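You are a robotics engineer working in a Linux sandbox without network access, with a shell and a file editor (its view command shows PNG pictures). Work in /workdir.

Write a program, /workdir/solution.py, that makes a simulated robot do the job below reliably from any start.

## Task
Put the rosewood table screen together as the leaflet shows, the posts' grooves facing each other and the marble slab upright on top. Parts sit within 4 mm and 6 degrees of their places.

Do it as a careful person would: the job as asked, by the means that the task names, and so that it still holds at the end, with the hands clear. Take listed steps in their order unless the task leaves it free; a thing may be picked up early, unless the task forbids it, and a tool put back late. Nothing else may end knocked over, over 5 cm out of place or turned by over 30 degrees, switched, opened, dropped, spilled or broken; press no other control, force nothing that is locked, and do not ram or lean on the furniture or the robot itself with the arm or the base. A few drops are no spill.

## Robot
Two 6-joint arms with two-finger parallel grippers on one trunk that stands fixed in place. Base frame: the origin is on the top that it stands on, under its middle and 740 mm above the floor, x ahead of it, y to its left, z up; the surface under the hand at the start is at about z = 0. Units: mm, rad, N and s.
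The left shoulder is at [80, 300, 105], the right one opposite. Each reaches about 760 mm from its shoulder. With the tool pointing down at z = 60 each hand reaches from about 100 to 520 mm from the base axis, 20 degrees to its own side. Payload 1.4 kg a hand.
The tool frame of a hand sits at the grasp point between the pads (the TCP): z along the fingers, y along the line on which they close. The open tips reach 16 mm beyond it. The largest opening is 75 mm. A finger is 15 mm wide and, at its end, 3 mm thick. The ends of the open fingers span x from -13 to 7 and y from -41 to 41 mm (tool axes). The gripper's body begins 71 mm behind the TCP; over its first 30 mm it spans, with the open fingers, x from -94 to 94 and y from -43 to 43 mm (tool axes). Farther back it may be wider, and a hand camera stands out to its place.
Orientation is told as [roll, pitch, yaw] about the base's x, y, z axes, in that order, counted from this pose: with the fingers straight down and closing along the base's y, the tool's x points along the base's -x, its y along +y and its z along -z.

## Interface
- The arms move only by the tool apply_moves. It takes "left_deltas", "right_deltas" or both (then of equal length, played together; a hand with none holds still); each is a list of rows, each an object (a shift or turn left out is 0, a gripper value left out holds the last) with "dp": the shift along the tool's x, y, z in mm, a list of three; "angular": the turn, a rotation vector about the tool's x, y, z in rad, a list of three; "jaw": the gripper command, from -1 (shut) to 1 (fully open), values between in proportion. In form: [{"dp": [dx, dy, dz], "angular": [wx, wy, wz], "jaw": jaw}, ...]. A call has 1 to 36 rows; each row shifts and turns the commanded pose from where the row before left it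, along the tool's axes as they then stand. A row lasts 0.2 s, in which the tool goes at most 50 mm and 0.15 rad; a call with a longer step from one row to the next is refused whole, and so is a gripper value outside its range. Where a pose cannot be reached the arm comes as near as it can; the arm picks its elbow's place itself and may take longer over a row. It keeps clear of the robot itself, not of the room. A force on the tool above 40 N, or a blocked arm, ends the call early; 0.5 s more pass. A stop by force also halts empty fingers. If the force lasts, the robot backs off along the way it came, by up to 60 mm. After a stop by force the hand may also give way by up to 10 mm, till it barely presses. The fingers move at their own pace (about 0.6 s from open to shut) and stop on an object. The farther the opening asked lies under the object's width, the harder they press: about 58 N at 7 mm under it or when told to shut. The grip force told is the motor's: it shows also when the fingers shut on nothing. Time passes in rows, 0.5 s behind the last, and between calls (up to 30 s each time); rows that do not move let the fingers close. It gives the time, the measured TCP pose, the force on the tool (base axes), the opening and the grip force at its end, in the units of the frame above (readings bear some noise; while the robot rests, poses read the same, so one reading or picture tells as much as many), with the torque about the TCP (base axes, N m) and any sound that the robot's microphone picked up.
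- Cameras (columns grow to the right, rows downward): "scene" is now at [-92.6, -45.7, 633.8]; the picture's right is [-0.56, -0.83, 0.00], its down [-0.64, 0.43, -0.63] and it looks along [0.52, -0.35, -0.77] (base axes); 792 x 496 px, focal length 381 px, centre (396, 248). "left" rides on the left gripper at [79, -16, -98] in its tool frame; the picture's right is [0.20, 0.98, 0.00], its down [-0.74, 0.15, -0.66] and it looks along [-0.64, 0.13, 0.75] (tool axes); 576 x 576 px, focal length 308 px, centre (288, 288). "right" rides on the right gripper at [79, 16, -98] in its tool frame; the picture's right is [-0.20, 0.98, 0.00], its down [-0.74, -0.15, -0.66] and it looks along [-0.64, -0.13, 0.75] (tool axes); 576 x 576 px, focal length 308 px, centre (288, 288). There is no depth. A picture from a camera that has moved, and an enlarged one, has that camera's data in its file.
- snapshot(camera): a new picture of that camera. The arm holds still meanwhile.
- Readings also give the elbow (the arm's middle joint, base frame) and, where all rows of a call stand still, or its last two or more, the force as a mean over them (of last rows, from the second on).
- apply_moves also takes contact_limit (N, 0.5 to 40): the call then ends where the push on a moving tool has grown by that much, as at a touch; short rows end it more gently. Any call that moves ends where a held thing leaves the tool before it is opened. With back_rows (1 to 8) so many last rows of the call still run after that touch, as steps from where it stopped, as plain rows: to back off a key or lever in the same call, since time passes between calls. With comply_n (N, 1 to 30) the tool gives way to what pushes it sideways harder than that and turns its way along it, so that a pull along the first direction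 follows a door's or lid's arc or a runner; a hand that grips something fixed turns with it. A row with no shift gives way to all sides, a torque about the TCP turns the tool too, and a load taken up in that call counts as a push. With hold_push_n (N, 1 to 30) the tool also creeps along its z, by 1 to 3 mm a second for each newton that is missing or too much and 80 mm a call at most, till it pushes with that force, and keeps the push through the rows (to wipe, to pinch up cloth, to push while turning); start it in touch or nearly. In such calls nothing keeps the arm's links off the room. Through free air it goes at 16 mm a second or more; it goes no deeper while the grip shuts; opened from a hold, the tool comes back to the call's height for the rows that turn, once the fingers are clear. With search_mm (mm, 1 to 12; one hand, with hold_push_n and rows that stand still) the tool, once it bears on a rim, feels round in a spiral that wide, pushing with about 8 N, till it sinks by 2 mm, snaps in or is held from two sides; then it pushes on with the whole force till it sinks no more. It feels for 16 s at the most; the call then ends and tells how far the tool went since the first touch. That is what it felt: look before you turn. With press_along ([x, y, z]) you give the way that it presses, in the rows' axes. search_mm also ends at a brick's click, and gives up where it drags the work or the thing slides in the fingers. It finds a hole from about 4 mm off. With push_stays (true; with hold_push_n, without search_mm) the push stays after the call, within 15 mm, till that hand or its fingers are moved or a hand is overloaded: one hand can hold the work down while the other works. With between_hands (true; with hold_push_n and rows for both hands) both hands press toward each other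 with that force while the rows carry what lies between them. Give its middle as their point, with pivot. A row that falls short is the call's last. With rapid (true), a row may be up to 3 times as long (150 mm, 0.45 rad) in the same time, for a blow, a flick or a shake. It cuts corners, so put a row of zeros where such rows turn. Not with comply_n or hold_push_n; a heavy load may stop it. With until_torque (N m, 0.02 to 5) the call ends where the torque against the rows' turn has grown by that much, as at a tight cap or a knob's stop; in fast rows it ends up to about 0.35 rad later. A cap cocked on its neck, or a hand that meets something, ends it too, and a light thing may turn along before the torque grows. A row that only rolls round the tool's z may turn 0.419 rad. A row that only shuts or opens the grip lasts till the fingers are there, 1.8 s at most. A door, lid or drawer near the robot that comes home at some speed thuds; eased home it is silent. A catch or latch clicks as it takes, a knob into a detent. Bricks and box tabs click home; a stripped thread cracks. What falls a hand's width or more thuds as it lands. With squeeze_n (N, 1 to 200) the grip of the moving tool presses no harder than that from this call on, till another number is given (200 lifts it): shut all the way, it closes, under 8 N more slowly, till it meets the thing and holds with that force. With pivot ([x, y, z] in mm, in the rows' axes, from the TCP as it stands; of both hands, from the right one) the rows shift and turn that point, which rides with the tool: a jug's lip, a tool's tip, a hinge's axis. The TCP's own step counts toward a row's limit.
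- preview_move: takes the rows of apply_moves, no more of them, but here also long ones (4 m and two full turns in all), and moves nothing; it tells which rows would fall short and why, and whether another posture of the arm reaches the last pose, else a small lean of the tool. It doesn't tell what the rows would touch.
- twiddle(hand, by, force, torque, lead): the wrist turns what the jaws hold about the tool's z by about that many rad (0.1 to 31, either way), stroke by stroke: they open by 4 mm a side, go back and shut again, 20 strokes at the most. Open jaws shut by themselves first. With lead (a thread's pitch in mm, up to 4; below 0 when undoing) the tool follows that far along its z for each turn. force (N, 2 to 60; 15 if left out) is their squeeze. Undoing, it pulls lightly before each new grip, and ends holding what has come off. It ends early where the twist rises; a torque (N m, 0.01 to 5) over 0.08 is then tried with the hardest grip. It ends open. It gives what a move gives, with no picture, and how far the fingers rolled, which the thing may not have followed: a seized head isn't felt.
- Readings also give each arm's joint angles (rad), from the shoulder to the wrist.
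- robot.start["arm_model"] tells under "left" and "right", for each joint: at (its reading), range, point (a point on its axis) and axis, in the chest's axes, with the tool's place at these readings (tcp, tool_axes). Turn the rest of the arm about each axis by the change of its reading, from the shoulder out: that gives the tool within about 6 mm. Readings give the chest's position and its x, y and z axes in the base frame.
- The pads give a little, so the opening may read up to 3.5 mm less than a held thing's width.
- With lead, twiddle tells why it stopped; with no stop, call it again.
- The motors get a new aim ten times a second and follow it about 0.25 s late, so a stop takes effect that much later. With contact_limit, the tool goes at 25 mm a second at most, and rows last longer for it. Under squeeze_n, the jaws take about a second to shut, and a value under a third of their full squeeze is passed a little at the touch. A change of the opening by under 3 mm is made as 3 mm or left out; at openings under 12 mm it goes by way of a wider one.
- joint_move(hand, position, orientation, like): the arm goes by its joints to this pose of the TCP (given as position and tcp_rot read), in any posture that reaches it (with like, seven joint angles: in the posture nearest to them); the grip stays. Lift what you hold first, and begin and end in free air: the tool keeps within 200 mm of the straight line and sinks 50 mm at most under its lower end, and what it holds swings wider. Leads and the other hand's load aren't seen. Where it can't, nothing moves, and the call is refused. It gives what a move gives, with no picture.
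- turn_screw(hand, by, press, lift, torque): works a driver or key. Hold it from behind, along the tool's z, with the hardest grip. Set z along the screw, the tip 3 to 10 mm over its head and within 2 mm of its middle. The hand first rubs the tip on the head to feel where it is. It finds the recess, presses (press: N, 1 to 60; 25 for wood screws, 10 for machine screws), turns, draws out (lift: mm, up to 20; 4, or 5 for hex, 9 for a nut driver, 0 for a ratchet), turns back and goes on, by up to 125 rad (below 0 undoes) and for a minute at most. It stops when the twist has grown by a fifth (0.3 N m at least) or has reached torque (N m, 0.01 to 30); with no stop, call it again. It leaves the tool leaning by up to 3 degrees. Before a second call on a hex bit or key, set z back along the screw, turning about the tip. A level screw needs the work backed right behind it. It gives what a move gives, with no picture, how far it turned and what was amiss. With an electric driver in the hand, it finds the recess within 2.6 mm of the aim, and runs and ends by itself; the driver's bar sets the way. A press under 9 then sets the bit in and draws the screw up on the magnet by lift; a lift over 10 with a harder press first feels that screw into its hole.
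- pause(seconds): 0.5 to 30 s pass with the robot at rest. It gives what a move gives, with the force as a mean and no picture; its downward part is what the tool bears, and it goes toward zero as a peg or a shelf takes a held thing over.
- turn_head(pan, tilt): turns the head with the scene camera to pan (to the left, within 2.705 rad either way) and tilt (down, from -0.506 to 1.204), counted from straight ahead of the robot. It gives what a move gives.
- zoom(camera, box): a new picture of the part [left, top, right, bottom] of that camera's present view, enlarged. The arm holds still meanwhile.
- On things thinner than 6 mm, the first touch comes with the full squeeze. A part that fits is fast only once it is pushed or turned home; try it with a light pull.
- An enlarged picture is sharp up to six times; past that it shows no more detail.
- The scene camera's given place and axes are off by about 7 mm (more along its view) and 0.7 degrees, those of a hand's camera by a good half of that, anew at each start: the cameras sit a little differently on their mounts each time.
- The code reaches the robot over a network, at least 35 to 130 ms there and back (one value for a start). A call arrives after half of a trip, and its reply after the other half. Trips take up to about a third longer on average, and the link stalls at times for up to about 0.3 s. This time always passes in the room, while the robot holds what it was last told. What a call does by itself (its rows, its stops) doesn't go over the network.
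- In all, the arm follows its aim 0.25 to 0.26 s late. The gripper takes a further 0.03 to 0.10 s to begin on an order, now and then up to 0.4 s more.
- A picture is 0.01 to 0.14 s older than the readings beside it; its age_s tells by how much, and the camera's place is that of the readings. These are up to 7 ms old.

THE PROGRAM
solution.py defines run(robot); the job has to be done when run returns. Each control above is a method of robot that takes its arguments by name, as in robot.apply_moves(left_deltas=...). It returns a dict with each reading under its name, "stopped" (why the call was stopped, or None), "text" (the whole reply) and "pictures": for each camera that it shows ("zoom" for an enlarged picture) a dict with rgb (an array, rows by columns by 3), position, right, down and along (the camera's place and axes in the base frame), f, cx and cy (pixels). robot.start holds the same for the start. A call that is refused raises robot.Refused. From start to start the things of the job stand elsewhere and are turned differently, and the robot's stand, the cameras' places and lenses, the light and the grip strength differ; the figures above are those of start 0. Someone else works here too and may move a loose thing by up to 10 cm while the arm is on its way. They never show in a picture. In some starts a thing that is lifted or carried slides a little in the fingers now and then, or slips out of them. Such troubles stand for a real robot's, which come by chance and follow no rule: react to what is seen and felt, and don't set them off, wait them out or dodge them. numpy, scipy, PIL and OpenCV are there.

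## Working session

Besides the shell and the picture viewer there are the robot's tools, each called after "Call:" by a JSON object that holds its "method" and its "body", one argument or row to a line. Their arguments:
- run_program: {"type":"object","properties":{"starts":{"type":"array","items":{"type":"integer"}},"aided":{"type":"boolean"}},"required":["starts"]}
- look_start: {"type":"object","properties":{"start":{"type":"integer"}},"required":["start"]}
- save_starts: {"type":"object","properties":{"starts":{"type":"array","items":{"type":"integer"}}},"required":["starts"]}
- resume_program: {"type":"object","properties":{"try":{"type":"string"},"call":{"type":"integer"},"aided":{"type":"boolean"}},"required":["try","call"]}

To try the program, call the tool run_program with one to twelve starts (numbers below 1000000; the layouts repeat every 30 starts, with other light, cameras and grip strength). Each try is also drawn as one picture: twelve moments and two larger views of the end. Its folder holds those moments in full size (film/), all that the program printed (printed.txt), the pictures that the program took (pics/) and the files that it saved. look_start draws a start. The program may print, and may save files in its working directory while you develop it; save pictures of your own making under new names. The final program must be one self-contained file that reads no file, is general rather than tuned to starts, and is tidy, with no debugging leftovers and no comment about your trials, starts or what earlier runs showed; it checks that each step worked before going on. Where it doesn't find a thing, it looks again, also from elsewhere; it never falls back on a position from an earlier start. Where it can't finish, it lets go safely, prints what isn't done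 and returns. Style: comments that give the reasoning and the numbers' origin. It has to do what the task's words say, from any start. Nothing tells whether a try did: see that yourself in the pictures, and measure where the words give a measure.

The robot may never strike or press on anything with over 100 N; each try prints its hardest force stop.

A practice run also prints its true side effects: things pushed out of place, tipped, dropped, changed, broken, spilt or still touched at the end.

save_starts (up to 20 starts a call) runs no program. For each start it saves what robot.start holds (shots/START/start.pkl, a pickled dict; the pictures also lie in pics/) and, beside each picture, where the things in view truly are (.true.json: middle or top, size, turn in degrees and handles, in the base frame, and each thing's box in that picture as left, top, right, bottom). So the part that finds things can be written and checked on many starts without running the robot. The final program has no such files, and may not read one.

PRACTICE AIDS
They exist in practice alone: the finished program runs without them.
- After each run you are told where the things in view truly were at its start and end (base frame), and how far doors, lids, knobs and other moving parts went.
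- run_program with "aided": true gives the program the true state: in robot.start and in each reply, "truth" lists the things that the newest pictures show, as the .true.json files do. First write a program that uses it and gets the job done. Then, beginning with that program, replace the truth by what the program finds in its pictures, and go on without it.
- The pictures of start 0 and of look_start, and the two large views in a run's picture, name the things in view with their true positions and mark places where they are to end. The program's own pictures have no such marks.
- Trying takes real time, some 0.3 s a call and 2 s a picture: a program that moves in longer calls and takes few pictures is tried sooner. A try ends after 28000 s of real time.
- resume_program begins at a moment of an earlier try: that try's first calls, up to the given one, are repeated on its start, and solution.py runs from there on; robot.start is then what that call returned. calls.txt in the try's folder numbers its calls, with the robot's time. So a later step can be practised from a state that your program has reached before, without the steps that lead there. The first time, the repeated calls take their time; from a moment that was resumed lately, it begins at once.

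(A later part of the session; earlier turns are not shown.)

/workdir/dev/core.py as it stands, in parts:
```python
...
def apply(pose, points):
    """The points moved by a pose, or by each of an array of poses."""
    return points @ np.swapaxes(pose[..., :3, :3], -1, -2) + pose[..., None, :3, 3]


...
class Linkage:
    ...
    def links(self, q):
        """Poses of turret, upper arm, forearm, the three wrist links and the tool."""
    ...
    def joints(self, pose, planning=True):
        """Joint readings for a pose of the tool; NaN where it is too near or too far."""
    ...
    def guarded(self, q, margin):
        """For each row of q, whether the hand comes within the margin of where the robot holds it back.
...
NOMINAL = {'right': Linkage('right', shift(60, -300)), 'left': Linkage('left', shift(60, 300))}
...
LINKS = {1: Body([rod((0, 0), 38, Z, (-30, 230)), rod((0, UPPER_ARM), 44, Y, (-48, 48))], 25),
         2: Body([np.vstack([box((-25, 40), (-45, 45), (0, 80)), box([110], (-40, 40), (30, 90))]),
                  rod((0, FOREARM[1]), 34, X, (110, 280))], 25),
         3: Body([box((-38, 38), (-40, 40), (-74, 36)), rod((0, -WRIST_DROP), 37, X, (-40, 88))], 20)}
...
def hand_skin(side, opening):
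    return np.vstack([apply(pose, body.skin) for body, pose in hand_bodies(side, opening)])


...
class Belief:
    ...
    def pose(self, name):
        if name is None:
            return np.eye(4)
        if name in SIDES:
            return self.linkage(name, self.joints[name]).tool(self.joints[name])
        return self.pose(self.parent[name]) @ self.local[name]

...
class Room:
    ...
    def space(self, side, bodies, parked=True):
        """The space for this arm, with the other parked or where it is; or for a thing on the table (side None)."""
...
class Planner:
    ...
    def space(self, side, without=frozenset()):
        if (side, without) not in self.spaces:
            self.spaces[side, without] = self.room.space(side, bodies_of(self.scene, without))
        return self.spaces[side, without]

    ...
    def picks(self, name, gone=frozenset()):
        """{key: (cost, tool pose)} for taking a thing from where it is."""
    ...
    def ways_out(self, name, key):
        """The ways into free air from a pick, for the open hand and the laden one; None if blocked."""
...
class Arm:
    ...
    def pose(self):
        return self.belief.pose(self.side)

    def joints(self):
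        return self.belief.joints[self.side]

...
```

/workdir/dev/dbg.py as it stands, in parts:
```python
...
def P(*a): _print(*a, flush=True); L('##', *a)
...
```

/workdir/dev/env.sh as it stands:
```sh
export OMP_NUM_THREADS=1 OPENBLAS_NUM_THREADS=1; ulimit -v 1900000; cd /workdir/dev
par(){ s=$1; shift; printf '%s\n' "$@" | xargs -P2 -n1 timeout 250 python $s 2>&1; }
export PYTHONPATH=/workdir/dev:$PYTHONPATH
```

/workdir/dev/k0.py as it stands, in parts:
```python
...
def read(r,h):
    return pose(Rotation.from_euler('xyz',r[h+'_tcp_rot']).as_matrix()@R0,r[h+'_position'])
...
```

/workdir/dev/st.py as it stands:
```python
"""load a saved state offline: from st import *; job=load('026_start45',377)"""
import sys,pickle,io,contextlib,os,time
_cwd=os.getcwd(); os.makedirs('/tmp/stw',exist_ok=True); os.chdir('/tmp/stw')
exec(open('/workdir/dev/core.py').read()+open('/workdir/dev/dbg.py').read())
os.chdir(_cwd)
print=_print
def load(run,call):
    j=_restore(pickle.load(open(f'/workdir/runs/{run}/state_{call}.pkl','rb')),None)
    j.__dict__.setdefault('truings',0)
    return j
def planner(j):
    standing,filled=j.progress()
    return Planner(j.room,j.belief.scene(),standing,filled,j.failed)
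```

```bash
cd /workdir/dev; cat ../src/g_plan.py | sed -n 331,620p
```

```text
        leans = np.array([0] if toppled or name in self.assembly else LEANS.get(kind_of(name), [0]))
        poses = self.scene[name] @ (PANEL_TURNS if toppled and name == 'panel' else [np.eye(4)])
        grasps = [(number, grasp) for number, grasp in enumerate(GRASPS[kind_of(name)]) if self.suits(name, grasp)]
        for side, (number, grasp), pose in itertools.product(SIDES, grasps, poses):
            space, key = self.space(side, gone | {name}), (side, number)
            hand = pose @ grasp.pose
            pads = shift(*(hand @ shift(z=10))[:3, 3]) @ turn(Z, np.arctan2(hand[1, 1], hand[0, 1]) - np.pi / 2)
            raised = shift(z=(grasp.opening / 2 + 4) * np.abs(leans) * DEG)    # the lower finger keeps its height
            hands = raised @ pads @ turn(X, leans * DEG) @ inverse(pads) @ hand
            costs = space.strain(hands, LIFT_OUT + 12, SLACK_NOW) + np.abs(leans) / 2
            costs += sum(6 * np.exp(-np.dot(gap(grasp.pose, tried[2].pose), [1 / 30, 1 / (20 * DEG)]))
                         for tried in self.failed if tried[:2] == (name, side))
            for cost, hand in cheapest(zip(costs, hands)):
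                if cost < found.get(key, NO_MOVE)[0]:
                    cost += space.tightness(side, grasp, hand)
                    if cost < found.get(key, NO_MOVE)[0]:
                        found[key] = cost, hand
        return found

    def rest_of(self, name, as_it_lies=False):
        """How a thing can be set down on the table for a new grip; None if it cannot."""
        kind = kind_of(name)
        if kind not in RESTS or name in self.standing.values():
            return None
        if kind == 'panel':
            now = np.abs(self.scene[name][2, [Z, X, Y]]).argmax()
            return RESTS[kind][now - 1 + as_it_lies] if now else None
        # A post stays on the side it lies on: the fingers cannot get under it to roll it.
        rests = RESTS[kind][:None if as_it_lies or kind == 'post' else 1]
        return max(rests, key=lambda rest: rest[2, :3] @ self.scene[name][2, :3])

    def table_keys(self, name, as_it_lies=False):
        """The ways to hold a thing that keep the hand off the table when it rests there."""
        rest = self.rest_of(name, as_it_lies)
        return [(side, number) for side in SIDES for number, grasp in enumerate(GRASPS[kind_of(name)])
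                if rest is not None and apply(rest @ grasp.pose, open_skin(side, grasp))[:, 2].min() > TIGHT]

    def beginnings(self, name, gone):
        """{key: rough cost} of getting a thing into the hand, at once or with a new grip."""
        if self.toppled(name):
            gone |= self.assembly    # the stand may have to make room for the hand
        costs = {key: cost for key, (cost, _) in self.picks(name, gone).items()}
        extra = EXTRA_MOVE * (2.0 if kind_of(name) == 'bracket' else 1.2)    # a standing bracket may topple
        return {**{key: extra + min(costs.values(), default=np.inf) for key in self.table_keys(name)}, **costs}

    def holds(self, seat, pose, present, stands, keys, least):
        """{key: (cost for each pose of the stand, drop)} for holding a part at a pose on the stand."""
        kind, frame, found = kind_of(seat), frame_of(present), {}
        for side, number in keys:
            grasp, space = GRASPS[kind][number], self.space(side, self.assembly | self.gone_by(seat) | self.low)
            for drop in DROPS.get(kind, [0]) if grasp.square else ():
                end = shift(z=drop) @ pose
                tight = frame.tightness(side, grasp, end @ grasp.pose)
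                if np.isfinite(tight):
                    cost = space.reach(grasp, stands @ end, TRAVEL[kind] + HOVER + 14 - drop, least, 100 * least)
                    found[side, number] = cost + tight + drop / 6, drop
                    break
        return found

    def endings(self, seat, present, stands, keys, least):
        """Options (cost for each pose of the stand, key, pose on the stand, drop) for a seat."""
        kind = kind_of(seat)
        poses = [(SEATS[seat] @ symmetry, 0.0) for symmetry in SYMMETRIES[kind]]
        if kind == 'post':
            # A hand that has raised a post is on its groove's side, where the other post may be.
            # The tenon is square, so the post can be set in facing away and turned afterwards.
            tops = [(side, n) for side in SIDES for n, grasp in enumerate(GRASPS[kind]) if grasp.pose[2, 3] > 105]
            right = self.holds(seat, SEATS[seat], present, stands, tops, least)
            angles = np.array([90, -90, 180]) * DEG
            if seat in self.standing:    # it may be turned in two goes, but only ever nearer
                angles = angles[np.abs(angles) + 0.5 < gap(self.scene['stand'] @ SEATS[seat],
                                                           self.scene[self.standing[seat]])[1]]
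            for wrong in SEATS[seat] @ turn(Z, angles):
                twists = [cost + right[key][0] for key, (cost, _) in
                          self.holds(seat, wrong, present, stands, right, least).items()]
                if twists:
                    poses.append((wrong, EXTRA_MOVE + np.min(twists, 0)))
        return [(cost + extra, key, pose, drop) for pose, extra in poses
                for key, (cost, drop) in self.holds(seat, pose, present, stands, keys, least).items()]

    def ways_out(self, name, key):
        """The ways into free air from a pick, for the open hand and the laden one; None if blocked."""
        if (name, key) not in self.known_ways:
            side, grasp, hand = key[0], GRASPS[kind_of(name)][key[1]], self.picks(name)[key][1]
            lifted = entry_of(name, hand @ inverse(grasp.pose), name in self.standing.values()) @ grasp.pose
            self.known_ways[name, key] = free_ways(
                (self.space(side), hand, open_skin(side, grasp)),
                (self.space(side, frozenset([name])), lifted, laden_skin(side, grasp, name)))
        return self.known_ways[name, key]

    def takeable(self, name, options, count):
        """The first few options (cost, key, ...) whose picks have a way out."""
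        return itertools.islice((option for option in options if self.ways_out(name, option[1])), count)

    def first_passable(self, name, options, seat, helps=bool):
        """(cost, move) for the cheapest of the options (cost, key, goal, drop) that has free ways."""
        for cost, key, goal, drop in self.takeable(name, cheapest(options), 16):
            side, grasp, hand = key[0], GRASPS[kind_of(name)][key[1]], self.picks(name)[key][1]
            during, laden = self.space(side, frozenset([name])), laden_skin(side, grasp, name)
            after = self.room.space(side, bodies_of({**self.scene, name: goal}))
            entry = entry_of(name, goal, bool(seat)) @ grasp.pose
            ways_in = free_ways((during, entry, laden),
                                (after, shift(z=drop) @ goal @ grasp.pose, open_skin(side, grasp)))
            if ways_in:
                move = Move(name, side, grasp, hand, goal, seat, drop, self.ways_out(name, key) + ways_in)
                lifted = entry_of(name, hand @ inverse(grasp.pose), name in self.standing.values()) @ grasp.pose
                start, end = during.arm.joints(shift(*np.transpose([way[-1] for way in move.ways[1:3]]))
                                               @ [lifted, entry])
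                if during.route(start, end, laden[::5], 12.0) and helps(move):
                    return cost, move
        return NO_MOVE

    def is_free(self, name, poses, margin, without=frozenset()):
        """Whether the table is free for a thing at each of these poses."""
        skin = apply(poses, shape_of(name).skin[::5])
        return (self.space(None, without | {name}).clear(skin, margin, table=False)
                & inside(self.room.top, skin[:, ::5]).all(1))

    def at_table(self, name, key, poses):
        space = self.space(key[0], frozenset([name]))
        return space.reach(GRASPS[kind_of(name)][key[1]], poses, LIFT_OUT + 12, SLACK_LATER, 14.0)

    def lay(self, name, poses, then, helps=bool, as_it_lies=False):
        """(cost, move) that sets a thing down at one of the poses; `then` is what follows on each."""
        poses, then, options = poses[np.isfinite(then)], then[np.isfinite(then)], []
        keys = set(self.table_keys(name, as_it_lies))
        picks = [(cost, key) for key, (cost, _) in self.picks(name).items() if key in keys]
        # Beside the best spot another good one is offered, as a spot may turn out to be walled in.
        random = np.random.default_rng(len(self.failed))
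        for cost, key in picks if len(poses) else ():
            costs = cost + self.at_table(name, key, poses) + then
            other = (costs + random.uniform(0, 4, len(poses))).argmin()
            options += [(costs[k], key, poses[k], 0) for k in {costs.argmin(), other}]
        return self.first_passable(name, options, None, helps)

    def relay(self, name, worth, future, helps=bool, as_it_lies=False):
        """(cost, move) that sets a thing down where it can be taken with a better grip.

        `worth` tells for each key what the rest costs; `future` is the planner for that time.
        """
        rest = self.rest_of(name, as_it_lies)
        wanted = cheapest((worth.get(key, np.inf), key) for key in self.table_keys(name, as_it_lies)
                          if self.moved(name, rest).suits(name, GRASPS[kind_of(name)][key[1]]))
        wanted = [(cost, key) for cost, key in wanted if cost <= wanted[:12][-1][0]]
        if not wanted:
            return NO_MOVE
        poses = self.room.spots(30) @ rest
        poses = poses[self.is_free(name, poses, 25.0) & future.is_free(name, poses, 25.0)]
        then = np.min([cost + future.at_table(name, key, poses) for cost, key in wanted], 0)
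        far = np.linalg.norm(poses[:, :3, 3] - self.scene[name][:3, 3], axis=1)
        if kind_of(name) in TOPPLING:
            # Should it topple, it has to be picked up from there.  A bracket falls over its straight edge.
            fallen = poses @ shift(x=35.0 * (kind_of(name) == 'bracket'))
            then += sum(1.5 * ~self.is_free(name, fallen, margin) for margin in (55.0, 85.0))
        return self.lay(name, poses, EXTRA_MOVE + then + far / 150, helps, as_it_lies)

    def options_for(self, seat, present):
        """Options (cost, key, goal, drop) for a seat with the stand where it is, and the best for each key."""
        stand, names = self.scene['stand'], self.parts_for(seat)
        keys = {key for name in names for key in [*self.picks(name), *self.table_keys(name)]}
        options = cheapest((cost[0], key, stand @ pose, drop) for cost, key, pose, drop in
                           self.endings(seat, present, stand[None], sorted(keys), SLACK_NOW))
        return options, {key: cost for cost, key, _, _ in reversed(options)}

    def set_in(self, name, seat, options):
        """(cost, move) that takes a part straight to a seat by one of these options."""
        picks = self.picks(name)
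        return self.first_passable(name, [(picks[key][0] + cost, key, *more)
                                          for cost, key, *more in options if key in picks], seat)

    def part_move(self):
        """The best move that brings a next part toward its seat with the stand where it is, or None."""
        tasks, seats = [], self.next_seats
        if not self.standing:
            # The bare stand is the same after half a turn; the order of its two seats matters.
            seats = [seats[self.outlook(self.scene['stand'] @ BOTH_WAYS, SLACK_NOW + 0.02).argmin()]]
        for seat in seats:
            options, worth = self.options_for(seat, [other for other in self.standing if other != seat])
            tasks += [(options[0][0], name, seat, options, worth) for name in self.parts_for(seat) if options]
        best = NO_MOVE
        for least, name, seat, options, _ in cheapest(tasks):
            if least < best[0]:
                best = min(best, self.set_in(name, seat, options), key=lambda found: found[0])
        for least, name, seat, options, worth in cheapest(tasks):
            if least + 1.5 * EXTRA_MOVE < best[0]:
                cost, move = self.relay(name, worth, self,
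                                        lambda move: self.moved(name, move.goal).set_in(name, seat, options)[1])
                if cost + 0.5 * EXTRA_MOVE < best[0]:
                    return move
        fallen = next(filter(self.toppled, self.parts_for(seats[0])), None)
        return best[1] or fallen and (self.raise_up(fallen) or self.raise_up(fallen, as_it_lies=True))

    def raise_up(self, name, as_it_lies=False):
        """A move that brings a toppled part to its next rest, or lays it where that can be done; or None."""
        keys = self.moved(name, self.rest_of(name, as_it_lies)).table_keys(name)
        return self.relay(name, dict.fromkeys(keys, 0.0), self,
                          lambda move: not as_it_lies or self.moved(name, move.goal).raise_up(name), as_it_lies)[1]

    def outlook(self, stands, least):
        """Cost of the rest of the job for each pose of the stand."""
        total, can_go_on, present = 0, False, list(self.filled)
        for seat in self.to_fill:
            starts = [self.beginnings(name, self.gone_by(seat)) for name in self.parts_for(seat)]
            options = self.endings(seat, present, stands, sorted({key for start in starts for key in start}), least)
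            # Any of the loose parts may be the one that is left for this seat.
            ways = [[start[key] + cost for cost, key, _, _ in options if key in start] for start in starts]
            cost = np.mean([np.min([np.full(len(stands), OUT_OF_REACH), *costs], 0) for costs in ways], 0)
            total, present = total + cost, present + [seat]
            can_go_on |= (cost < OUT_OF_REACH) & (seat in self.next_seats[:4 if self.standing else 1])
        return np.where(can_go_on, total, np.inf)

    def better_places(self, go_on_here):
        """Poses for the stand that are worth the move, their costs, and the things that lie there."""
        here, stands = self.scene['stand'], self.room.spots(20)
        stands = stands[self.is_free('stand', stands, 14.0, self.assembly | self.low)]
        skin = apply(stands, SHAPES['stand'].skin[::5])
        blocks = {name: ~Space(prisms_of([(shape_of(name), self.scene[name])])).clear(skin, 14.0, table=False)
                  for name in self.low}
        offsets = inverse(here) @ stands
        effort = np.linalg.norm(offsets[:, :2, 3], axis=1) / 100 + np.arccos(np.clip(offsets[:, 0, 0], -1, 1))
        costs = self.outlook(stands, SLACK_LATER) + EXTRA_MOVE * (1 + sum(blocks.values()))
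        costs += effort * (4.0 if self.standing else 0.2)
        for name in filter(self.toppled, self.parts_for(self.next_seats[0])):    # the hand needs room round it
            costs += np.maximum(250 - np.linalg.norm(stands[:, :2, 3] - self.scene[name][:2, 3], axis=1), 0) / 6
        worthwhile = costs < (self.outlook(here @ BOTH_WAYS, SLACK_NOW + 0.02).min() if go_on_here else np.inf)
        order = np.argsort(costs)[:worthwhile.sum()]
        return stands[order], costs[order], [[name for name in blocks if blocks[name][k]] for k in order]

    def lift_stand(self, goal):
        """The first move that carries the bare stand to the goal, or None."""
        goals = goal @ BOTH_WAYS
        worth = {key: self.at_table('stand', key, goals).min() for key in self.table_keys('stand')}
        return self.lay('stand', goals, np.zeros(2))[1] or self.relay(
            'stand', worth, self, lambda move: self.moved('stand', move.goal).lay('stand', goals, np.zeros(2))[1])[1]

    def drag_stand(self, goal):
        """The first of at most three moves that drag the stand with its parts to the goal, or None."""
        start, frame = self.scene['stand'], Space(prisms_of(bodies_of({seat: SEATS[seat] for seat in self.standing})))
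        way = np.concatenate([start[None], straight(start, goal, 10, 0.05)])
        if not self.is_free('stand', way[2:], 4.0, self.assembly).all():
            return None
        legs = [(self.space(side, self.assembly).reach(grasp, way, 20.0, SLACK_NOW + 0.03, 8.0)
                 + frame.tightness(side, grasp, grasp.pose), side, grasp) for side in SIDES for grasp in DRAG_GRASPS]
        at, first = 0, None
        for _ in range(3):
            ends = [at + np.isinf(np.append(costs[at:], np.inf)).argmax() - 1 for costs, _, _ in legs]
            best = max(range(len(legs)), key=lambda k: (ends[k], -legs[k][0][at:ends[k] + 1].max(initial=0)))
            if ends[best] <= at:
                return None
            at, (_, side, grasp) = ends[best], legs[best]
            first = first or Move('stand', side, grasp, start @ grasp.pose, way[at], None, 0)
            if at == len(way) - 1:
                skin = open_skin(first.side, first.grasp)
                ways = free_ways(*((state.space(first.side), state.scene['stand'] @ first.grasp.pose, skin)
                                   for state in (self, self.moved('stand', first.goal))))
                return ways and first._replace(ways=[ways[0], None, None, ways[1]])
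        return None

    def toward(self, goal, in_the_way):
        """The first move that clears the goal or takes the stand there, and whether the work can then go on."""
        future = self.moved('stand', goal)
        if not in_the_way:
            first = self.drag_stand(goal) if self.standing else self.lift_stand(goal)
            return first, bool(first and future.part_move())
        name = in_the_way[0]
        seat = next(seat for seat in self.to_fill if kind_of(seat) == kind_of(name))
        first = self.relay(name, future.options_for(seat, list(self.filled))[1], future)[1]
        return first, bool(first) and self.moved(name, first.goal).toward(goal, in_the_way[1:])[1]

    def next_move(self, may_move_stand):
        """The best move now, or None.  Once it bears a part the stand is moved only if it has to be."""
        move = self.part_move()
        if move and (self.standing or not may_move_stand):
            return move
        tried = []
        for goal, _, in_the_way in zip(*self.better_places(bool(move))):
            if len(tried) > 25:
                break
            if any(far < 25 and angle < 0.2 for far, angle in (gap(goal, other) for other in tried)):
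                continue
            tried.append(goal)
            first, leads_on = self.toward(goal, in_the_way)
            if leads_on:
                return first
            if in_the_way:    # for want of a better move, it at least makes room
                move = move or first
        return move
```

```bash
cd /workdir/dev; cat ../src/c_body.py ../src/h_arm.py
```

```text
# ---------------------------------------------------------------------------------------------
# The robot's body.  Link lengths and joint ranges are those of robot.start["arm_model"]; the
# angles here are counted as yaw, shoulder, elbow, wrist pitch, wrist side and roll.
# ---------------------------------------------------------------------------------------------

SIDES = ('right', 'left')
WIDEST = 75.0
JOINT_LOW = np.array([-2.58, -1.536, 0.035, -1.536, -1.536, -2.059])
JOINT_HIGH = np.array([2.58, 2.059, 3.054, 1.536, 1.536, 2.059])
JOINT_AXES = (Z, Y, Y, Y, X, Z)
SHOULDER, UPPER_ARM, FOREARM, WRIST_DROP = (20.0, 105.0), 264.0, (245.0, 60.0), 74.0
WRIST_TO_TCP = np.array([44.0, 0, 166.25])
PARKED = np.array([0, -0.35, 1.4, 1.4, 0, 0])    # drawn in, with the hand 300 mm up
FINGERS_DOWN = turn(Y, np.pi)    # the tool's orientation at roll, pitch and yaw 0


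class Linkage:
    """An arm's kinematics, given where its base stands and what its joint readings are off by.

    Joint readings `q` and poses may also be arrays of them.
    """

    def __init__(self, side, base, offsets=0.0):
        self.side, self.base, self.offsets = side, base, offsets

    def links(self, q):
        """Poses of turret, upper arm, forearm, the three wrist links and the tool."""
        q = q + self.offsets
        turret = self.base @ turn(Z, q[..., 0])
        upper = turret @ shift(SHOULDER[0], 0, SHOULDER[1]) @ turn(Y, q[..., 1])
        fore = upper @ shift(z=UPPER_ARM) @ turn(Y, q[..., 2] - np.pi / 2)
        pitch = fore @ shift(FOREARM[0], 0, FOREARM[1]) @ turn(Y, q[..., 3] - np.pi / 2)
        sway = pitch @ shift(z=-WRIST_DROP) @ turn(X, q[..., 4])
        roll = sway @ turn(Z, q[..., 5])
        return turret, upper, fore, pitch, sway, roll, roll @ FINGERS_DOWN @ shift(*WRIST_TO_TCP)

    def tool(self, q):
        return self.links(q)[-1]

    def joints(self, pose, planning=True):
        """Joint readings for a pose of the tool; NaN where it is too near or too far."""
        pose = inverse(self.base) @ pose
        rotation = pose[..., :3, :3]
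        x, y, z = np.moveaxis(pose[..., :3, 3] - rotation @ WRIST_TO_TCP, -1, 0)
        yaw = np.arctan2(y, x)
        cos, sin = np.cos(yaw)[..., None], np.sin(yaw)[..., None]
        outward = cos * rotation[..., 0, :] + sin * rotation[..., 1, :]
        sideways = cos * rotation[..., 1, :] - sin * rotation[..., 0, :]
        sway = np.arcsin(np.clip(sideways[..., 2], -1, 1))
        pitch = np.arctan2(-outward[..., 2], -rotation[..., 2, 2])
        roll = np.arctan2(-sideways[..., 0], sideways[..., 1])
        out = np.hypot(x, y) - SHOULDER[0] + WRIST_DROP * np.sin(pitch)
        up = z - SHOULDER[1] + WRIST_DROP * np.cos(pitch)
        fore, span = np.hypot(*FOREARM), np.hypot(out, up)
        # Nearly stretched, or with the wrist close to the turret's axis, the arm is hard to steer.
        # A plan keeps farther off than the arm has to, as a closer look will yet change its poses.
        longest, nearest = (0.985, 110) if planning else (0.997, 85)
        span = np.where((span < longest * (UPPER_ARM + fore)) & (np.hypot(x, y) > nearest), span, np.nan)
        at_shoulder = np.clip((UPPER_ARM ** 2 + span ** 2 - fore ** 2) / (2 * UPPER_ARM * span), -1, 1)
        at_elbow = np.clip((UPPER_ARM ** 2 + fore ** 2 - span ** 2) / (2 * UPPER_ARM * fore), -1, 1)
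        shoulder = np.arctan2(out, up) - np.arccos(at_shoulder)
        elbow = np.pi - np.arccos(at_elbow) + np.arctan2(FOREARM[1], FOREARM[0])
        return np.stack([yaw, shoulder, elbow, pitch + np.pi - shoulder - elbow, sway, roll], -1) - self.offsets

    def between(self, start, goal, step, angle=0.12):
        """Joints from start (left out) to goal, so close that the tool keeps to step and angle."""
        tools = self.tool(np.linspace(start, goal, 11))
        gaps = np.array([gap(a, b) for a, b in zip(tools, tools[1:])])
        return np.linspace(start, goal, int(10 * (gaps / [step, angle]).max()) + 2)[1:]

    def guarded(self, q, margin):
        """For each row of q, whether the hand comes within the margin of where the robot holds it back.

        The robot keeps it off its own body, going by the readings.  The sizes are fitted to some
        300 poses at which preview_move begins to refuse, and are good to about 5 mm.
        """
        nominal = NOMINAL[self.side]
        near = (q[:, 2] > 2.1) | (q[:, 0] * np.sign(nominal.base[1, 3]) < -1.0)    # folded, or turned inward
        links = nominal.links(q[near])
        hand = apply(links[-1], hand_skin(self.side, 40)[::7])
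        x, y, z = np.moveaxis((hand - links[1][:, None, :3, 3]) @ links[1][:, :3, :3], 2, 0)
        gaps = [(np.hypot(x, z) - 42, np.abs(y) - 38), (np.hypot(x, y) - 38, np.abs(z - 115) - 115)]    # upper arm
        x, y, z = np.moveaxis(hand - nominal.base[:3, 3], 2, 0)
        gaps += [(np.maximum(x - 40, np.abs(y) - 100), z - 57), (np.hypot(x, y) - 45, z - 75)]    # turret
        x, y, z = np.moveaxis(hand, 2, 0)
        gaps += [(np.hypot(x, y) - 54, z - 52), (np.hypot(x, y) - 36, z - 100)]    # trunk
        near[near] = np.any([(np.maximum(*pair) < margin).any(1) for pair in gaps], 0)
        return near

    def bodies(self, q, opening):
        """The moving bodies with their poses in the base frame."""
        links = self.links(q)
        return ([(body, links[-1] @ pose) for body, pose in hand_bodies(self.side, opening)]
                + [(body, links[link]) for link, body in LINKS.items()])


NOMINAL = {'right': Linkage('right', shift(60, -300)), 'left': Linkage('left', shift(60, 300))}


def slack(q):
    """Angle to the nearest end of a joint's range; negative where the pose is out of reach."""
    return np.nan_to_num(np.minimum(q - JOINT_LOW, JOINT_HIGH - q).min(-1), nan=-1.0)


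def leaning(azimuth, tilt, roll=0):
    """Tool whose fingers point down and, by the tilt, toward the azimuth (all in degrees).

    With roll 0 the camera is on the side opposite the azimuth: the low side, if tilt > 0.
    """
    return turn(Z, azimuth * DEG) @ turn(Y, -tilt * DEG) @ FINGERS_DOWN @ turn(Z, roll * DEG)


def finger_body(sign):
    """A finger in the tool frame, shut; from sections (z, x of the sloping back edge, thickness)."""
    pieces = (((17, -13, 3), (-10, -40, 9), (-28, -58, 16)),
              ((-28, -58, 16), (-44, -80, 32), (-50, -95, 33), (-60, -95, 33)))
    return Body([np.vstack([box((back, 6), (0, sign * thick), [z]) for z, back, thick in sections])
                 for sections in pieces], 5)


def camera_body(y):
    stalk = np.vstack([box([-20], (-4, 4), (-121, -111)), box([84], (y - 5, y + 5), (-109, -99))])
    return Body([stalk, rod((85, -105), 14.5, Y, (y - 12, y + 12))], 6)


# Outlines of the hand and the links, measured in pictures and rounded outward.
FINGERS = {sign: finger_body(sign) for sign in (1, -1)}
PALM = Body([box((-95, 6), (-43, 43), (-75, -55)), box((-95, -70), (-14, 14), (-100, -75)),
             rod((-44, 0), 32, Z, (-190, -75))], 8)
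CAMERAS = {'right': camera_body(17.5), 'left': camera_body(-17.5)}
TURRET = Body([rod((0, 0), 50, Z, (0, 140)), box((-32, 42), (-102, 102), (0, 8))], 30)
TRUNK = Body([rod((-5, 0), 58, Z, (0, 40)), rod((-15, 0), 45, Z, (0, 300))], 30)
LINKS = {1: Body([rod((0, 0), 38, Z, (-30, 230)), rod((0, UPPER_ARM), 44, Y, (-48, 48))], 25),
         2: Body([np.vstack([box((-25, 40), (-45, 45), (0, 80)), box([110], (-40, 40), (30, 90))]),
                  rod((0, FOREARM[1]), 34, X, (110, 280))], 25),
         3: Body([box((-38, 38), (-40, 40), (-74, 36)), rod((0, -WRIST_DROP), 37, X, (-40, 88))], 20)}


def hand_bodies(side, opening):
    """The bodies of a hand with their poses in the tool frame."""
    return ([(finger, shift(y=sign * opening / 2)) for sign, finger in FINGERS.items()]
            + [(PALM, np.eye(4)), (CAMERAS[side], np.eye(4))])


@functools.lru_cache(None)
def hand_skin(side, opening):
    return np.vstack([apply(pose, body.skin) for body, pose in hand_bodies(side, opening)])


# ---------------------------------------------------------------------------------------------
# Moving an arm
# ---------------------------------------------------------------------------------------------

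MOST_ROWS = 36
CREEP = 3.0            # mm a row; at this even pace the joints' friction stays the same
RUN_UP = 12.0          # mm of such motion after which the friction has settled
# N mm per rad, from pressing on the table.  The wrist is little more than a hinge.
STIFFNESS = np.array([80e3, 80e3, 80e3, 8e3, 8e3, 8e3])
# rad by which friction holds each joint short of its aim, and more for each N m that it bears;
# from moving the joints to and fro.
FRICTION = np.array([4, 3, 4, 5, 5, 5]) / 1000
FRICTION_PER_TORQUE = np.array([0, 1.2, 0.3, 0, 0, 0]) / 1000


class Arm:
    """Goals are true poses of the tool.  The aim sent to the motors differs from the goal by the
    believed error of the readings, and by a lead that makes up for friction and sag."""

    def __init__(self, robot, belief, side):
        self.robot, self.belief, self.side, self.nominal = robot, belief, side, NOMINAL[side]
        self.mirror = np.array([-1, 1, 1, 1, -1, -1]) if side == 'left' else np.ones(6)
        self.squeezing = False
        self.restart(robot.start)
        # At the start the fingertips are within some millimetres of where they are read.
        belief.observe(None, side, self.aim, np.diag([1, 1, 1, 0, 0, 0]) / 4.0 ** 2)

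    def reading(self, reply):
        rotation = Rotation.from_euler('xyz', reply[f'{self.side}_tcp_rot']).as_matrix()
        return make_pose(rotation, reply[f'{self.side}_position']) @ FINGERS_DOWN

    def solve(self, poses):
        """The joint readings that go with readings of the tool's pose."""
        return self.nominal.joints(poses, planning=False)

    def restart(self, reply):
        """At the start, after a stop and after falling short, the robot aims at where the arm is."""
        self.aim = self.reading(reply)
        self.note(reply)
        self.goal, self.heading, self.lead = self.joints(), np.zeros(6), np.zeros(6)

    def note(self, reply):
        """Take in a reply.  Joint and tool readings bear separate noise, so both are used."""
        told = np.array(reply[f'{self.side}_joint angles'])
        told = self.mirror * np.r_[told[[0, 1, 3, 4]], np.pi / 2 - told[5], -told[6]]
        solved = self.solve(self.reading(reply))
        self.note_joints(told if np.isnan(solved).any() else (told + solved) / 2,
                         reply[f'{self.side}_gripper_width'])

    def note_joints(self, joints, opening):
        self.belief.read_arm(self.side, joints, self.solve(self.aim), opening)

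    def pose(self):
        return self.belief.pose(self.side)

    def joints(self):
        return self.belief.joints[self.side]

    def opening(self):
        return self.belief.opening[self.side]

    def check(self, reply):
        if reply['stopped']:
            self.restart(reply)
            raise Trouble(f"the {self.side} arm was {reply['stopped']}")
        if 'short by' in reply['text']:
            self.restart(reply)
        self.note(reply)

    def play(self, rows):
        self.check(self.robot.apply_moves(**{f'{self.side}_deltas': rows}))

    def anchor(self):
        """Rows only add to the robot's own aim, which is not told; a joint move sets it outright."""
        q = self.goal * self.mirror
        with contextlib.suppress(self.robot.Refused):
            self.check(self.robot.joint_move(
                hand=self.side, position=self.aim[:3, 3].tolist(),
                orientation=Rotation.from_matrix((self.aim @ FINGERS_DOWN)[:3, :3]).as_euler('xyz').tolist(),
                like=[q[0], q[1], 0.0, q[2], q[3], np.pi / 2 - q[4], -q[5]]))

    def set_opening(self, opening):
        self.squeezing = opening == 0
        self.play([{'jaw': 2 * opening / WIDEST - 1}])

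    def bracing(self, q, newtons, point):
        """The lead with which this point of the tool pushes straight up, without moving."""
        links = self.nominal.links(q)
        point = links[-1][:3] @ [*point, 1]
        return newtons / STIFFNESS * [np.cross(link[:3, axis], point - link[:3, 3])[2]
                                      for link, axis in zip(links, JOINT_AXES)]

    def follow(self, way, push=0.0, point=(0, 0, 0)):
        """Lead the joints through these readings, one to a row, and push a point of the tool down."""
        aims = [self.aim]
        for q in way:
            # Friction changes sides as soon as a joint turns back.
            self.heading, self.goal = np.clip(self.heading + (q - self.goal) / 0.002, -1, 1), q
            friction = FRICTION + FRICTION_PER_TORQUE * np.abs(self.belief.torques(self.side, q))
            q = (q + self.lead + friction * self.heading
                 + self.bracing(q, *self.belief.load[self.side]) - self.bracing(q, push, point))
            aim = self.nominal.tool(np.clip(q, JOINT_LOW + 0.005, JOINT_HIGH - 0.005))
            aims.extend(straight(aims[-1], aim, 45.0, 0.145))
        motions = [untwist(inverse(a) @ b).tolist() for a, b in zip(aims, aims[1:])]
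        for first in range(0, len(motions), MOST_ROWS):
            self.aim = aims[:first + MOST_ROWS + 1][-1]
            self.play([{'dp': motion[:3], 'angular': motion[3:]} for motion in motions[first:first + MOST_ROWS]])

    def joints_for(self, goal):
        """What the joints will read when the tool is truly at the goal."""
        q = self.joints()
        for _ in range(2):
            q = self.belief.linkage(self.side, q).joints(goal, planning=False)
            if slack(q) < -0.02:
                raise Trouble(f'a pose is out of reach of the {self.side} arm')
        return q

    def line(self, goals, step=CREEP, push=0.0, point=(0, 0, 0)):
        """Go straight to one goal or through several, at this many mm a row, pushing a point down."""
        corners = [self.goal, *map(self.joints_for, np.reshape(goals, (-1, 4, 4)))]
        way = []
        for a, b in zip(corners, corners[1:]):
            poses = straight(self.nominal.tool(a), self.nominal.tool(b), step, step / 100)
            way += [*self.solve(poses[:-1]), b]
        self.follow([q for q in way if np.isfinite(q).all()], push, point)

    def swing(self, corners):
        """Go through these joint readings, all joints evenly; only for free air."""
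        self.lead = np.zeros(6)
        for corner in corners:
            self.follow(self.nominal.between(self.goal, corner, 30))
        self.anchor()

    def rear(self):
        """Raise the hand by some 40 mm: straight up, or else by the shoulder, which can always do so."""
        way = self.nominal.joints(shift(z=np.arange(8.0, 41, 8)) @ self.nominal.tool(self.goal))
        if slack(way).min() < 0.05:
            way = self.nominal.between(self.goal, self.goal - [0, 0.12, 0, 0, 0, 0], 8)
        self.follow(way)

    def travel(self, space, q, skin, margins):
        """Go round the obstacles to these joint angles, keeping the widest margin that allows it."""
        for margin in margins:
            corners = space.route(self.joints(), q, skin, margin)
            if corners:
                self.swing(corners)
                return True
        return False

    def miss(self, goal, point=(0, 0, 0)):
        """From where this point of the tool is, to where it should be."""
        return (goal - self.pose())[:3] @ [*point, 1]

    def learn(self, goal, share=1.0):
        """Add a share of what the joints fall short of the goal to the lead."""
        self.lead = np.clip(self.lead + share * (self.joints_for(goal) - self.joints()), -0.06, 0.06)

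    def settle(self, goal, back, tolerance, point=(0, 0, 0)):
        """Come to the goal from the direction `back`, until the point is true across that direction.

        Friction is known only roughly.  Arriving just as the arm will go on makes what is left of
        it repeat, so that the lead can take it out.  Every move also scatters by up to 1 mm, so
        later rounds count for less.
        """
        far = np.inf
        for share in (1.0, 0.7, 0.5, 0.5):
            self.line([shift(*RUN_UP * unit(back)) @ goal, goal])
            miss = self.miss(goal, point)
            before, far = far, np.linalg.norm(miss)
            if far > max(8.0, 0.7 * before):
                self.lead = np.zeros(6)
                raise Trouble(f'the {self.side} arm is held back')
            close = np.linalg.norm(np.cross(miss, unit(back))) < tolerance and far < 2 * tolerance
            self.learn(goal, 0.5 if close else share)
            if close:
                return
```

```bash
cd /workdir/dev; . ./env.sh; python build.py core >/dev/null 2>&1; head -c 600 build.py; cat > g4.py <<'E'
from st import *
for c in (329,437,452):
    j=load('072_start191',c); j.failed=[]; P=planner(j)
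    print(c,'bracket4',j.belief.pose('bracket4')[:3].round(2).tolist())
    pk=P.picks('bracket4')
    for key,(cost,hand) in sorted(pk.items(),key=lambda x:x[1][0])[:14]:
        side=key[0]; sp=P.space(side); q=sp.arm.joints(hand); n=NOMINAL[side]; L_=n.links(q)
        pts=apply(L_[-1],hand_skin(side,20)); r=np.hypot(pts[:,0],pts[:,1]); k=r.argmin()
        l3=apply(L_[3],LINKS[3].skin); r3=np.hypot(l3[:,0],l3[:,1]); k3=r3.argmin()
        l2=apply(L_[2],LINKS[2].skin); r2=np.hypot(l2[:,0],l2[:,1]); k2=r2.argmin()
        g=next((m for m in range(-10,40,2) if n.guarded(q[None],m)[0]),99)
        print(key,round(cost,1),'tilt',round(np.degrees(np.arccos(-hand[2,2]))),'q',q.round(2).tolist(),'guard',g,'hand r',r[k].round(),pts[k].round(),'l3',r3[k3].round(),l3[k3,2].round(),'l2',r2[k2].round(),l2[k2,2].round(),'ways',bool(P.ways_out('bracket4',key)))
E
python g4.py | cut -c1-220; ls gd.py gfit.py; head -50 gd.py
```

```text
import glob,sys,base64,zlib
src=''.join(open(f).read() for f in sorted(glob.glob('/workdir/src/[a-z]_*.py'))).rstrip()+'\n'
open('/workdir/dev/core.py','w').write(src)
if len(sys.argv)>1:
    extra=''
    for f in sys.argv[1:]:
        if f.endswith('.py'): extra+='\n'+open('/workdir/dev/'+f).read()
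        elif f.endswith('.pkl'): extra+='\nSTATE=%r\n'%base64.b64encode(zlib.compress(open(f,'rb').read())).decode()
        elif '=' in f: extra+='\nOPT.update(%s)\n'%f
    open('/workdir/solution.py','w').write(src+extra)
329 bracket4 [[0.97, -0.23, 0.0, 253.55], [0.23, 0.97, -0.0, 298.95], [-0.0, 0.0, 1.0, 20.66]]
('left', 2) 0.5 tilt 24 q [-0.04, -0.48, 2.48, 0.78, 0.11, 0.27] guard 10 hand r 271.0 [132. 236. 118.] l3 299.0 312.0 l2 257.0 373.0 ways True
('left', 3) 0.5 tilt 34 q [-0.1, -0.68, 2.62, 0.67, 0.18, 0.3] guard 6 hand r 263.0 [120. 234.  91.] l3 277.0 289.0 l2 263.0 331.0 ways True
('left', 4) 0.5 tilt 42 q [-0.17, -0.84, 2.73, 0.6, 0.26, 0.33] guard 6 hand r 260.0 [115. 233.  69.] l3 268.0 267.0 l2 268.0 332.0 ways True
('left', 9) 0.5 tilt 24 q [-0.04, -0.49, 2.44, 0.82, 0.11, 0.27] guard 14 hand r 271.0 [132. 236. 128.] l3 299.0 322.0 l2 257.0 375.0 ways True
('left', 10) 0.5 tilt 34 q [-0.1, -0.68, 2.58, 0.71, 0.18, 0.3] guard 6 hand r 263.0 [120. 234. 101.] l3 277.0 300.0 l2 263.0 334.0 ways True
('left', 11) 0.5 tilt 42 q [-0.16, -0.84, 2.69, 0.64, 0.26, 0.33] guard 4 hand r 260.0 [115. 233.  79.] l3 268.0 277.0 l2 268.0 337.0 ways True
('left', 14) 0.5 tilt 42 q [-0.18, -0.87, 2.75, 0.6, 0.27, 0.34] guard 6 hand r 257.0 [110. 232.  64.] l3 267.0 262.0 l2 269.0 327.0 ways False
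('left', 21) 0.5 tilt 18 q [-0.01, -0.38, 2.32, 0.93, 0.07, 0.26] guard 30 hand r 277.0 [140. 238. 153.] l3 317.0 342.0 l2 256.0 398.0 ways True
('left', 22) 0.5 tilt 24 q [-0.04, -0.5, 2.41, 0.86, 0.11, 0.27] guard 16 hand r 271.0 [132. 236. 138.] l3 299.0 332.0 l2 257.0 377.0 ways True
('left', 23) 0.5 tilt 34 q [-0.1, -0.69, 2.54, 0.75, 0.18, 0.3] guard 6 hand r 263.0 [120. 234. 111.] l3 277.0 310.0 l2 264.0 338.0 ways True
('left', 24) 0.5 tilt 42 q [-0.16, -0.84, 2.65, 0.68, 0.26, 0.33] guard 2 hand r 260.0 [115. 233.  89.] l3 268.0 287.0 l2 269.0 342.0 ways True
('left', 33) 0.5 tilt 22 q [-0.03, -0.45, 2.33, 0.92, 0.09, 0.26] guard 28 hand r 275.0 [138. 238. 153.] l3 308.0 346.0 l2 256.0 331.0 ways True
('left', 34) 0.5 tilt 30 q [-0.07, -0.59, 2.44, 0.83, 0.14, 0.28] guard 14 hand r 268.0 [128. 236. 132.] l3 287.0 329.0 l2 260.0 390.0 ways True
('left', 32) 3.5 tilt 15 q [0.0, -0.32, 2.24, 1.0, 0.05, 0.24] guard 99 hand r 283.0 [149. 240. 171.] l3 331.0 356.0 l2 255.0 439.0 ways True
437 bracket4 [[-0.0, -0.98, -0.21, 123.2], [-0.0, -0.21, 0.98, 19.47], [-1.0, 0.0, 0.0, 18.0]]
('right', 103) 0.0 tilt 0 q [1.42, 0.51, 1.55, 1.12, -0.04, 0.39] guard 38 hand r 94.0 [ 90.  24. 109.] l3 91.0 200.0 l2 63.0 365.0 ways True
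('right', 105) 0.0 tilt 20 q [1.35, 0.21, 1.97, 0.68, 0.11, 0.43] guard 32 hand r 92.0 [ 89.  24. 106.] l3 83.0 235.0 l2 92.0 275.0 ways True
('left', 43) 0.5 tilt 40 q [-1.29, -0.58, 2.75, 0.29, -0.06, -0.02] guard -10 hand r 90.0 [ 85.  28. 123.] l3 112.0 223.0 l2 165.0 228.0 ways False
('left', 100) 0.5 tilt 42 q [-1.29, -0.52, 2.75, 0.2, -0.06, -0.01] guard -2 hand r 89.0 [ 88.  18. 122.] l3 110.0 222.0 l2 160.0 220.0 ways True
('left', 101) 0.5 tilt 38 q [-1.3, -0.46, 2.68, 0.27, -0.06, -0.01] guard 0 hand r 89.0 [ 86.  22. 118.] l3 106.0 223.0 l2 149.0 229.0 ways True
('left', 104) 0.5 tilt 0 q [-1.32, 0.18, 2.02, 0.97, -0.02, -0.02] guard 28 hand r 87.0 [85. 20. 88.] l3 93.0 221.0 l2 102.0 311.0 ways True
('left', 99) 1.5 tilt 46 q [-1.29, -0.59, 2.82, 0.12, -0.06, -0.01] guard -2 hand r 90.0 [ 86.  25. 123.] l3 115.0 220.0 l2 172.0 209.0 ways True
452 bracket4 [[0.0, -0.98, -0.21, 123.09], [-0.0, -0.21, 0.98, 18.59], [-1.0, 0.0, -0.0, 18.01]]
('right', 103) 0.0 tilt 0 q [1.42, 0.51, 1.55, 1.12, -0.04, 0.39] guard 36 hand r 93.0 [ 90.  23. 109.] l3 90.0 200.0 l2 63.0 365.0 ways True
('right', 105) 0.0 tilt 20 q [1.35, 0.21, 1.97, 0.68, 0.11, 0.43] guard 32 hand r 92.0 [ 89.  23. 106.] l3 83.0 235.0 l2 92.0 275.0 ways True
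('left', 43) 0.5 tilt 40 q [-1.29, -0.57, 2.75, 0.29, -0.06, -0.02] guard -10 hand r 89.0 [ 85.  27. 122.] l3 112.0 223.0 l2 164.0 227.0 ways False
('left', 100) 0.5 tilt 42 q [-1.3, -0.52, 2.75, 0.19, -0.06, -0.01] guard 0 hand r 89.0 [ 87.  17. 122.] l3 109.0 222.0 l2 160.0 220.0 ways True
('left', 101) 0.5 tilt 38 q [-1.3, -0.46, 2.68, 0.27, -0.06, -0.01] guard 2 hand r 89.0 [ 86.  22. 118.] l3 105.0 223.0 l2 148.0 229.0 ways True
('left', 104) 0.5 tilt 0 q [-1.32, 0.18, 2.01, 0.97, -0.03, -0.02] guard 26 hand r 87.0 [85. 19. 87.] l3 92.0 221.0 l2 101.0 311.0 ways True
('left', 99) 1.5 tilt 46 q [-1.29, -0.58, 2.82, 0.12, -0.06, -0.01] guard -2 hand r 89.0 [ 86.  24. 123.] l3 114.0 220.0 l2 171.0 209.0 ways True
gd.py
gfit.py
from core import *
import pickle,re,glob
np.set_printoptions(precision=0,suppress=True,linewidth=200)
def data(files):
    out=[]
    for f in files:
        for side,k,qs,t in pickle.load(open(f,'rb')):
            m=re.search(r"fall short: row (\d+).*?\(row \d+: ([^;]*);",t)
            if t.startswith('refused'): continue
            if not m: out.append((side,k,qs,None,None)); continue
            n=int(m.group(1))-6   # index into qs of the first blocked pose
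            out.append((side,k,qs,n,m.group(2)))
    return out
if __name__=='__main__':
    D=data(glob.glob('../runs/030_start87/probe.pkl'))
    import collections; print(collections.Counter((k,why, n is not None and n>0) for s,k,q,n,why in D))
    G=Linkage.guarded
    fp=sum(G(NOMINAL[s],q[:n if n is not None else 99]).any() for s,k,q,n,why in D if n is None or n>0); print('false alarms',fp, 'misses', sum(not G(NOMINAL[s],q[n:n+1])[0] for s,k,q,n,why in D if n and n>0 and 'body' in why))
    rows=[]
    for s,k,q,n,why in D:
        if n and n>0 and 'body' in why and k==1:
            N=NOMINAL[s]; lk=N.links(q[n]); 
            cam=apply(lk[-1],np.array([[85,17.5 if s=='right' else -17.5,-105.]]))[0]
            tip=lk[-1][:3,3]; b=N.base[:3,3]
            rows.append((np.hypot(*(cam-b)[:2]),cam-b,apply(inverse(lk[1]),cam[None])[0],tip-b,np.degrees(q[n][:3])))
    for r in sorted(rows,key=lambda r:r[1][2])[::2]: print(round(r[0]),*r[1:])
```

```bash
cd /workdir/runs; python3 - <<'E'
import glob,re
for f in sorted(glob.glob('0[5-9]*/log.txt')):
    v=[]
    for m in re.finditer(r'\[(\d+)\]    tops \[(.*?)\] \[(.*?)\]',open(f).read()):
        a,b=[[float(x) for x in m[k].split()] for k in (2,3)]
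        v.append((abs(a[0])+abs(b[0])-148,max(abs(a[1]),abs(b[1])),int(m[1])))
    if v and (max(v)[0]>3.5 or max(x[1] for x in v)>3): print(f[:-8],'max splay %.1f at c%d'%(max(v)[0],max(v)[2]),'max y %.1f'%max(x[1] for x in v), 'n>6:',sum(x[0]>6 for x in v),'of',len(v))
E
grep -n "GROOVE_X\|TENON_X" ../src/b_parts.py | head
```

```text
057_start161 max splay 4.1 at c600 max y 0.4 n>6: 0 of 9
061_start179 max splay 3.8 at c527 max y 1.0 n>6: 0 of 9
063_start182 max splay 3.7 at c627 max y 0.7 n>6: 0 of 12
066_start170 max splay 4.3 at c613 max y 1.1 n>6: 0 of 43
069_start170 max splay 3.7 at c657 max y 0.4 n>6: 0 of 19
072_start192 max splay 10.3 at c612 max y 10.1 n>6: 2 of 9
9:TENON_X = 73.5         # ends of panel, rail and slab, from their middle
10:GROOVE_X = 74.0        # floors of the grooves, from the middle of the stand
59:    return Shape([chamfered(TENON_X, 4, (0, PANEL_HEIGHT), (1.3, 2.5), (1.3, 2.5))], 'boxwood',
66:                  chamfered(TENON_X, 4, (0, RAIL_HEIGHT), (1.3, 2), (1.3, 2))], 'rosewood', rounded=[0])
71:                  chamfered(TENON_X, 4, (0, 70), below=(1.3, 2.5))], 'rosewood')
107:         'panel': [np.eye(4), shift(-PANEL_HEIGHT / 2, 0, TENON_X) @ turn(Y, 90 * DEG), FLAT],
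```

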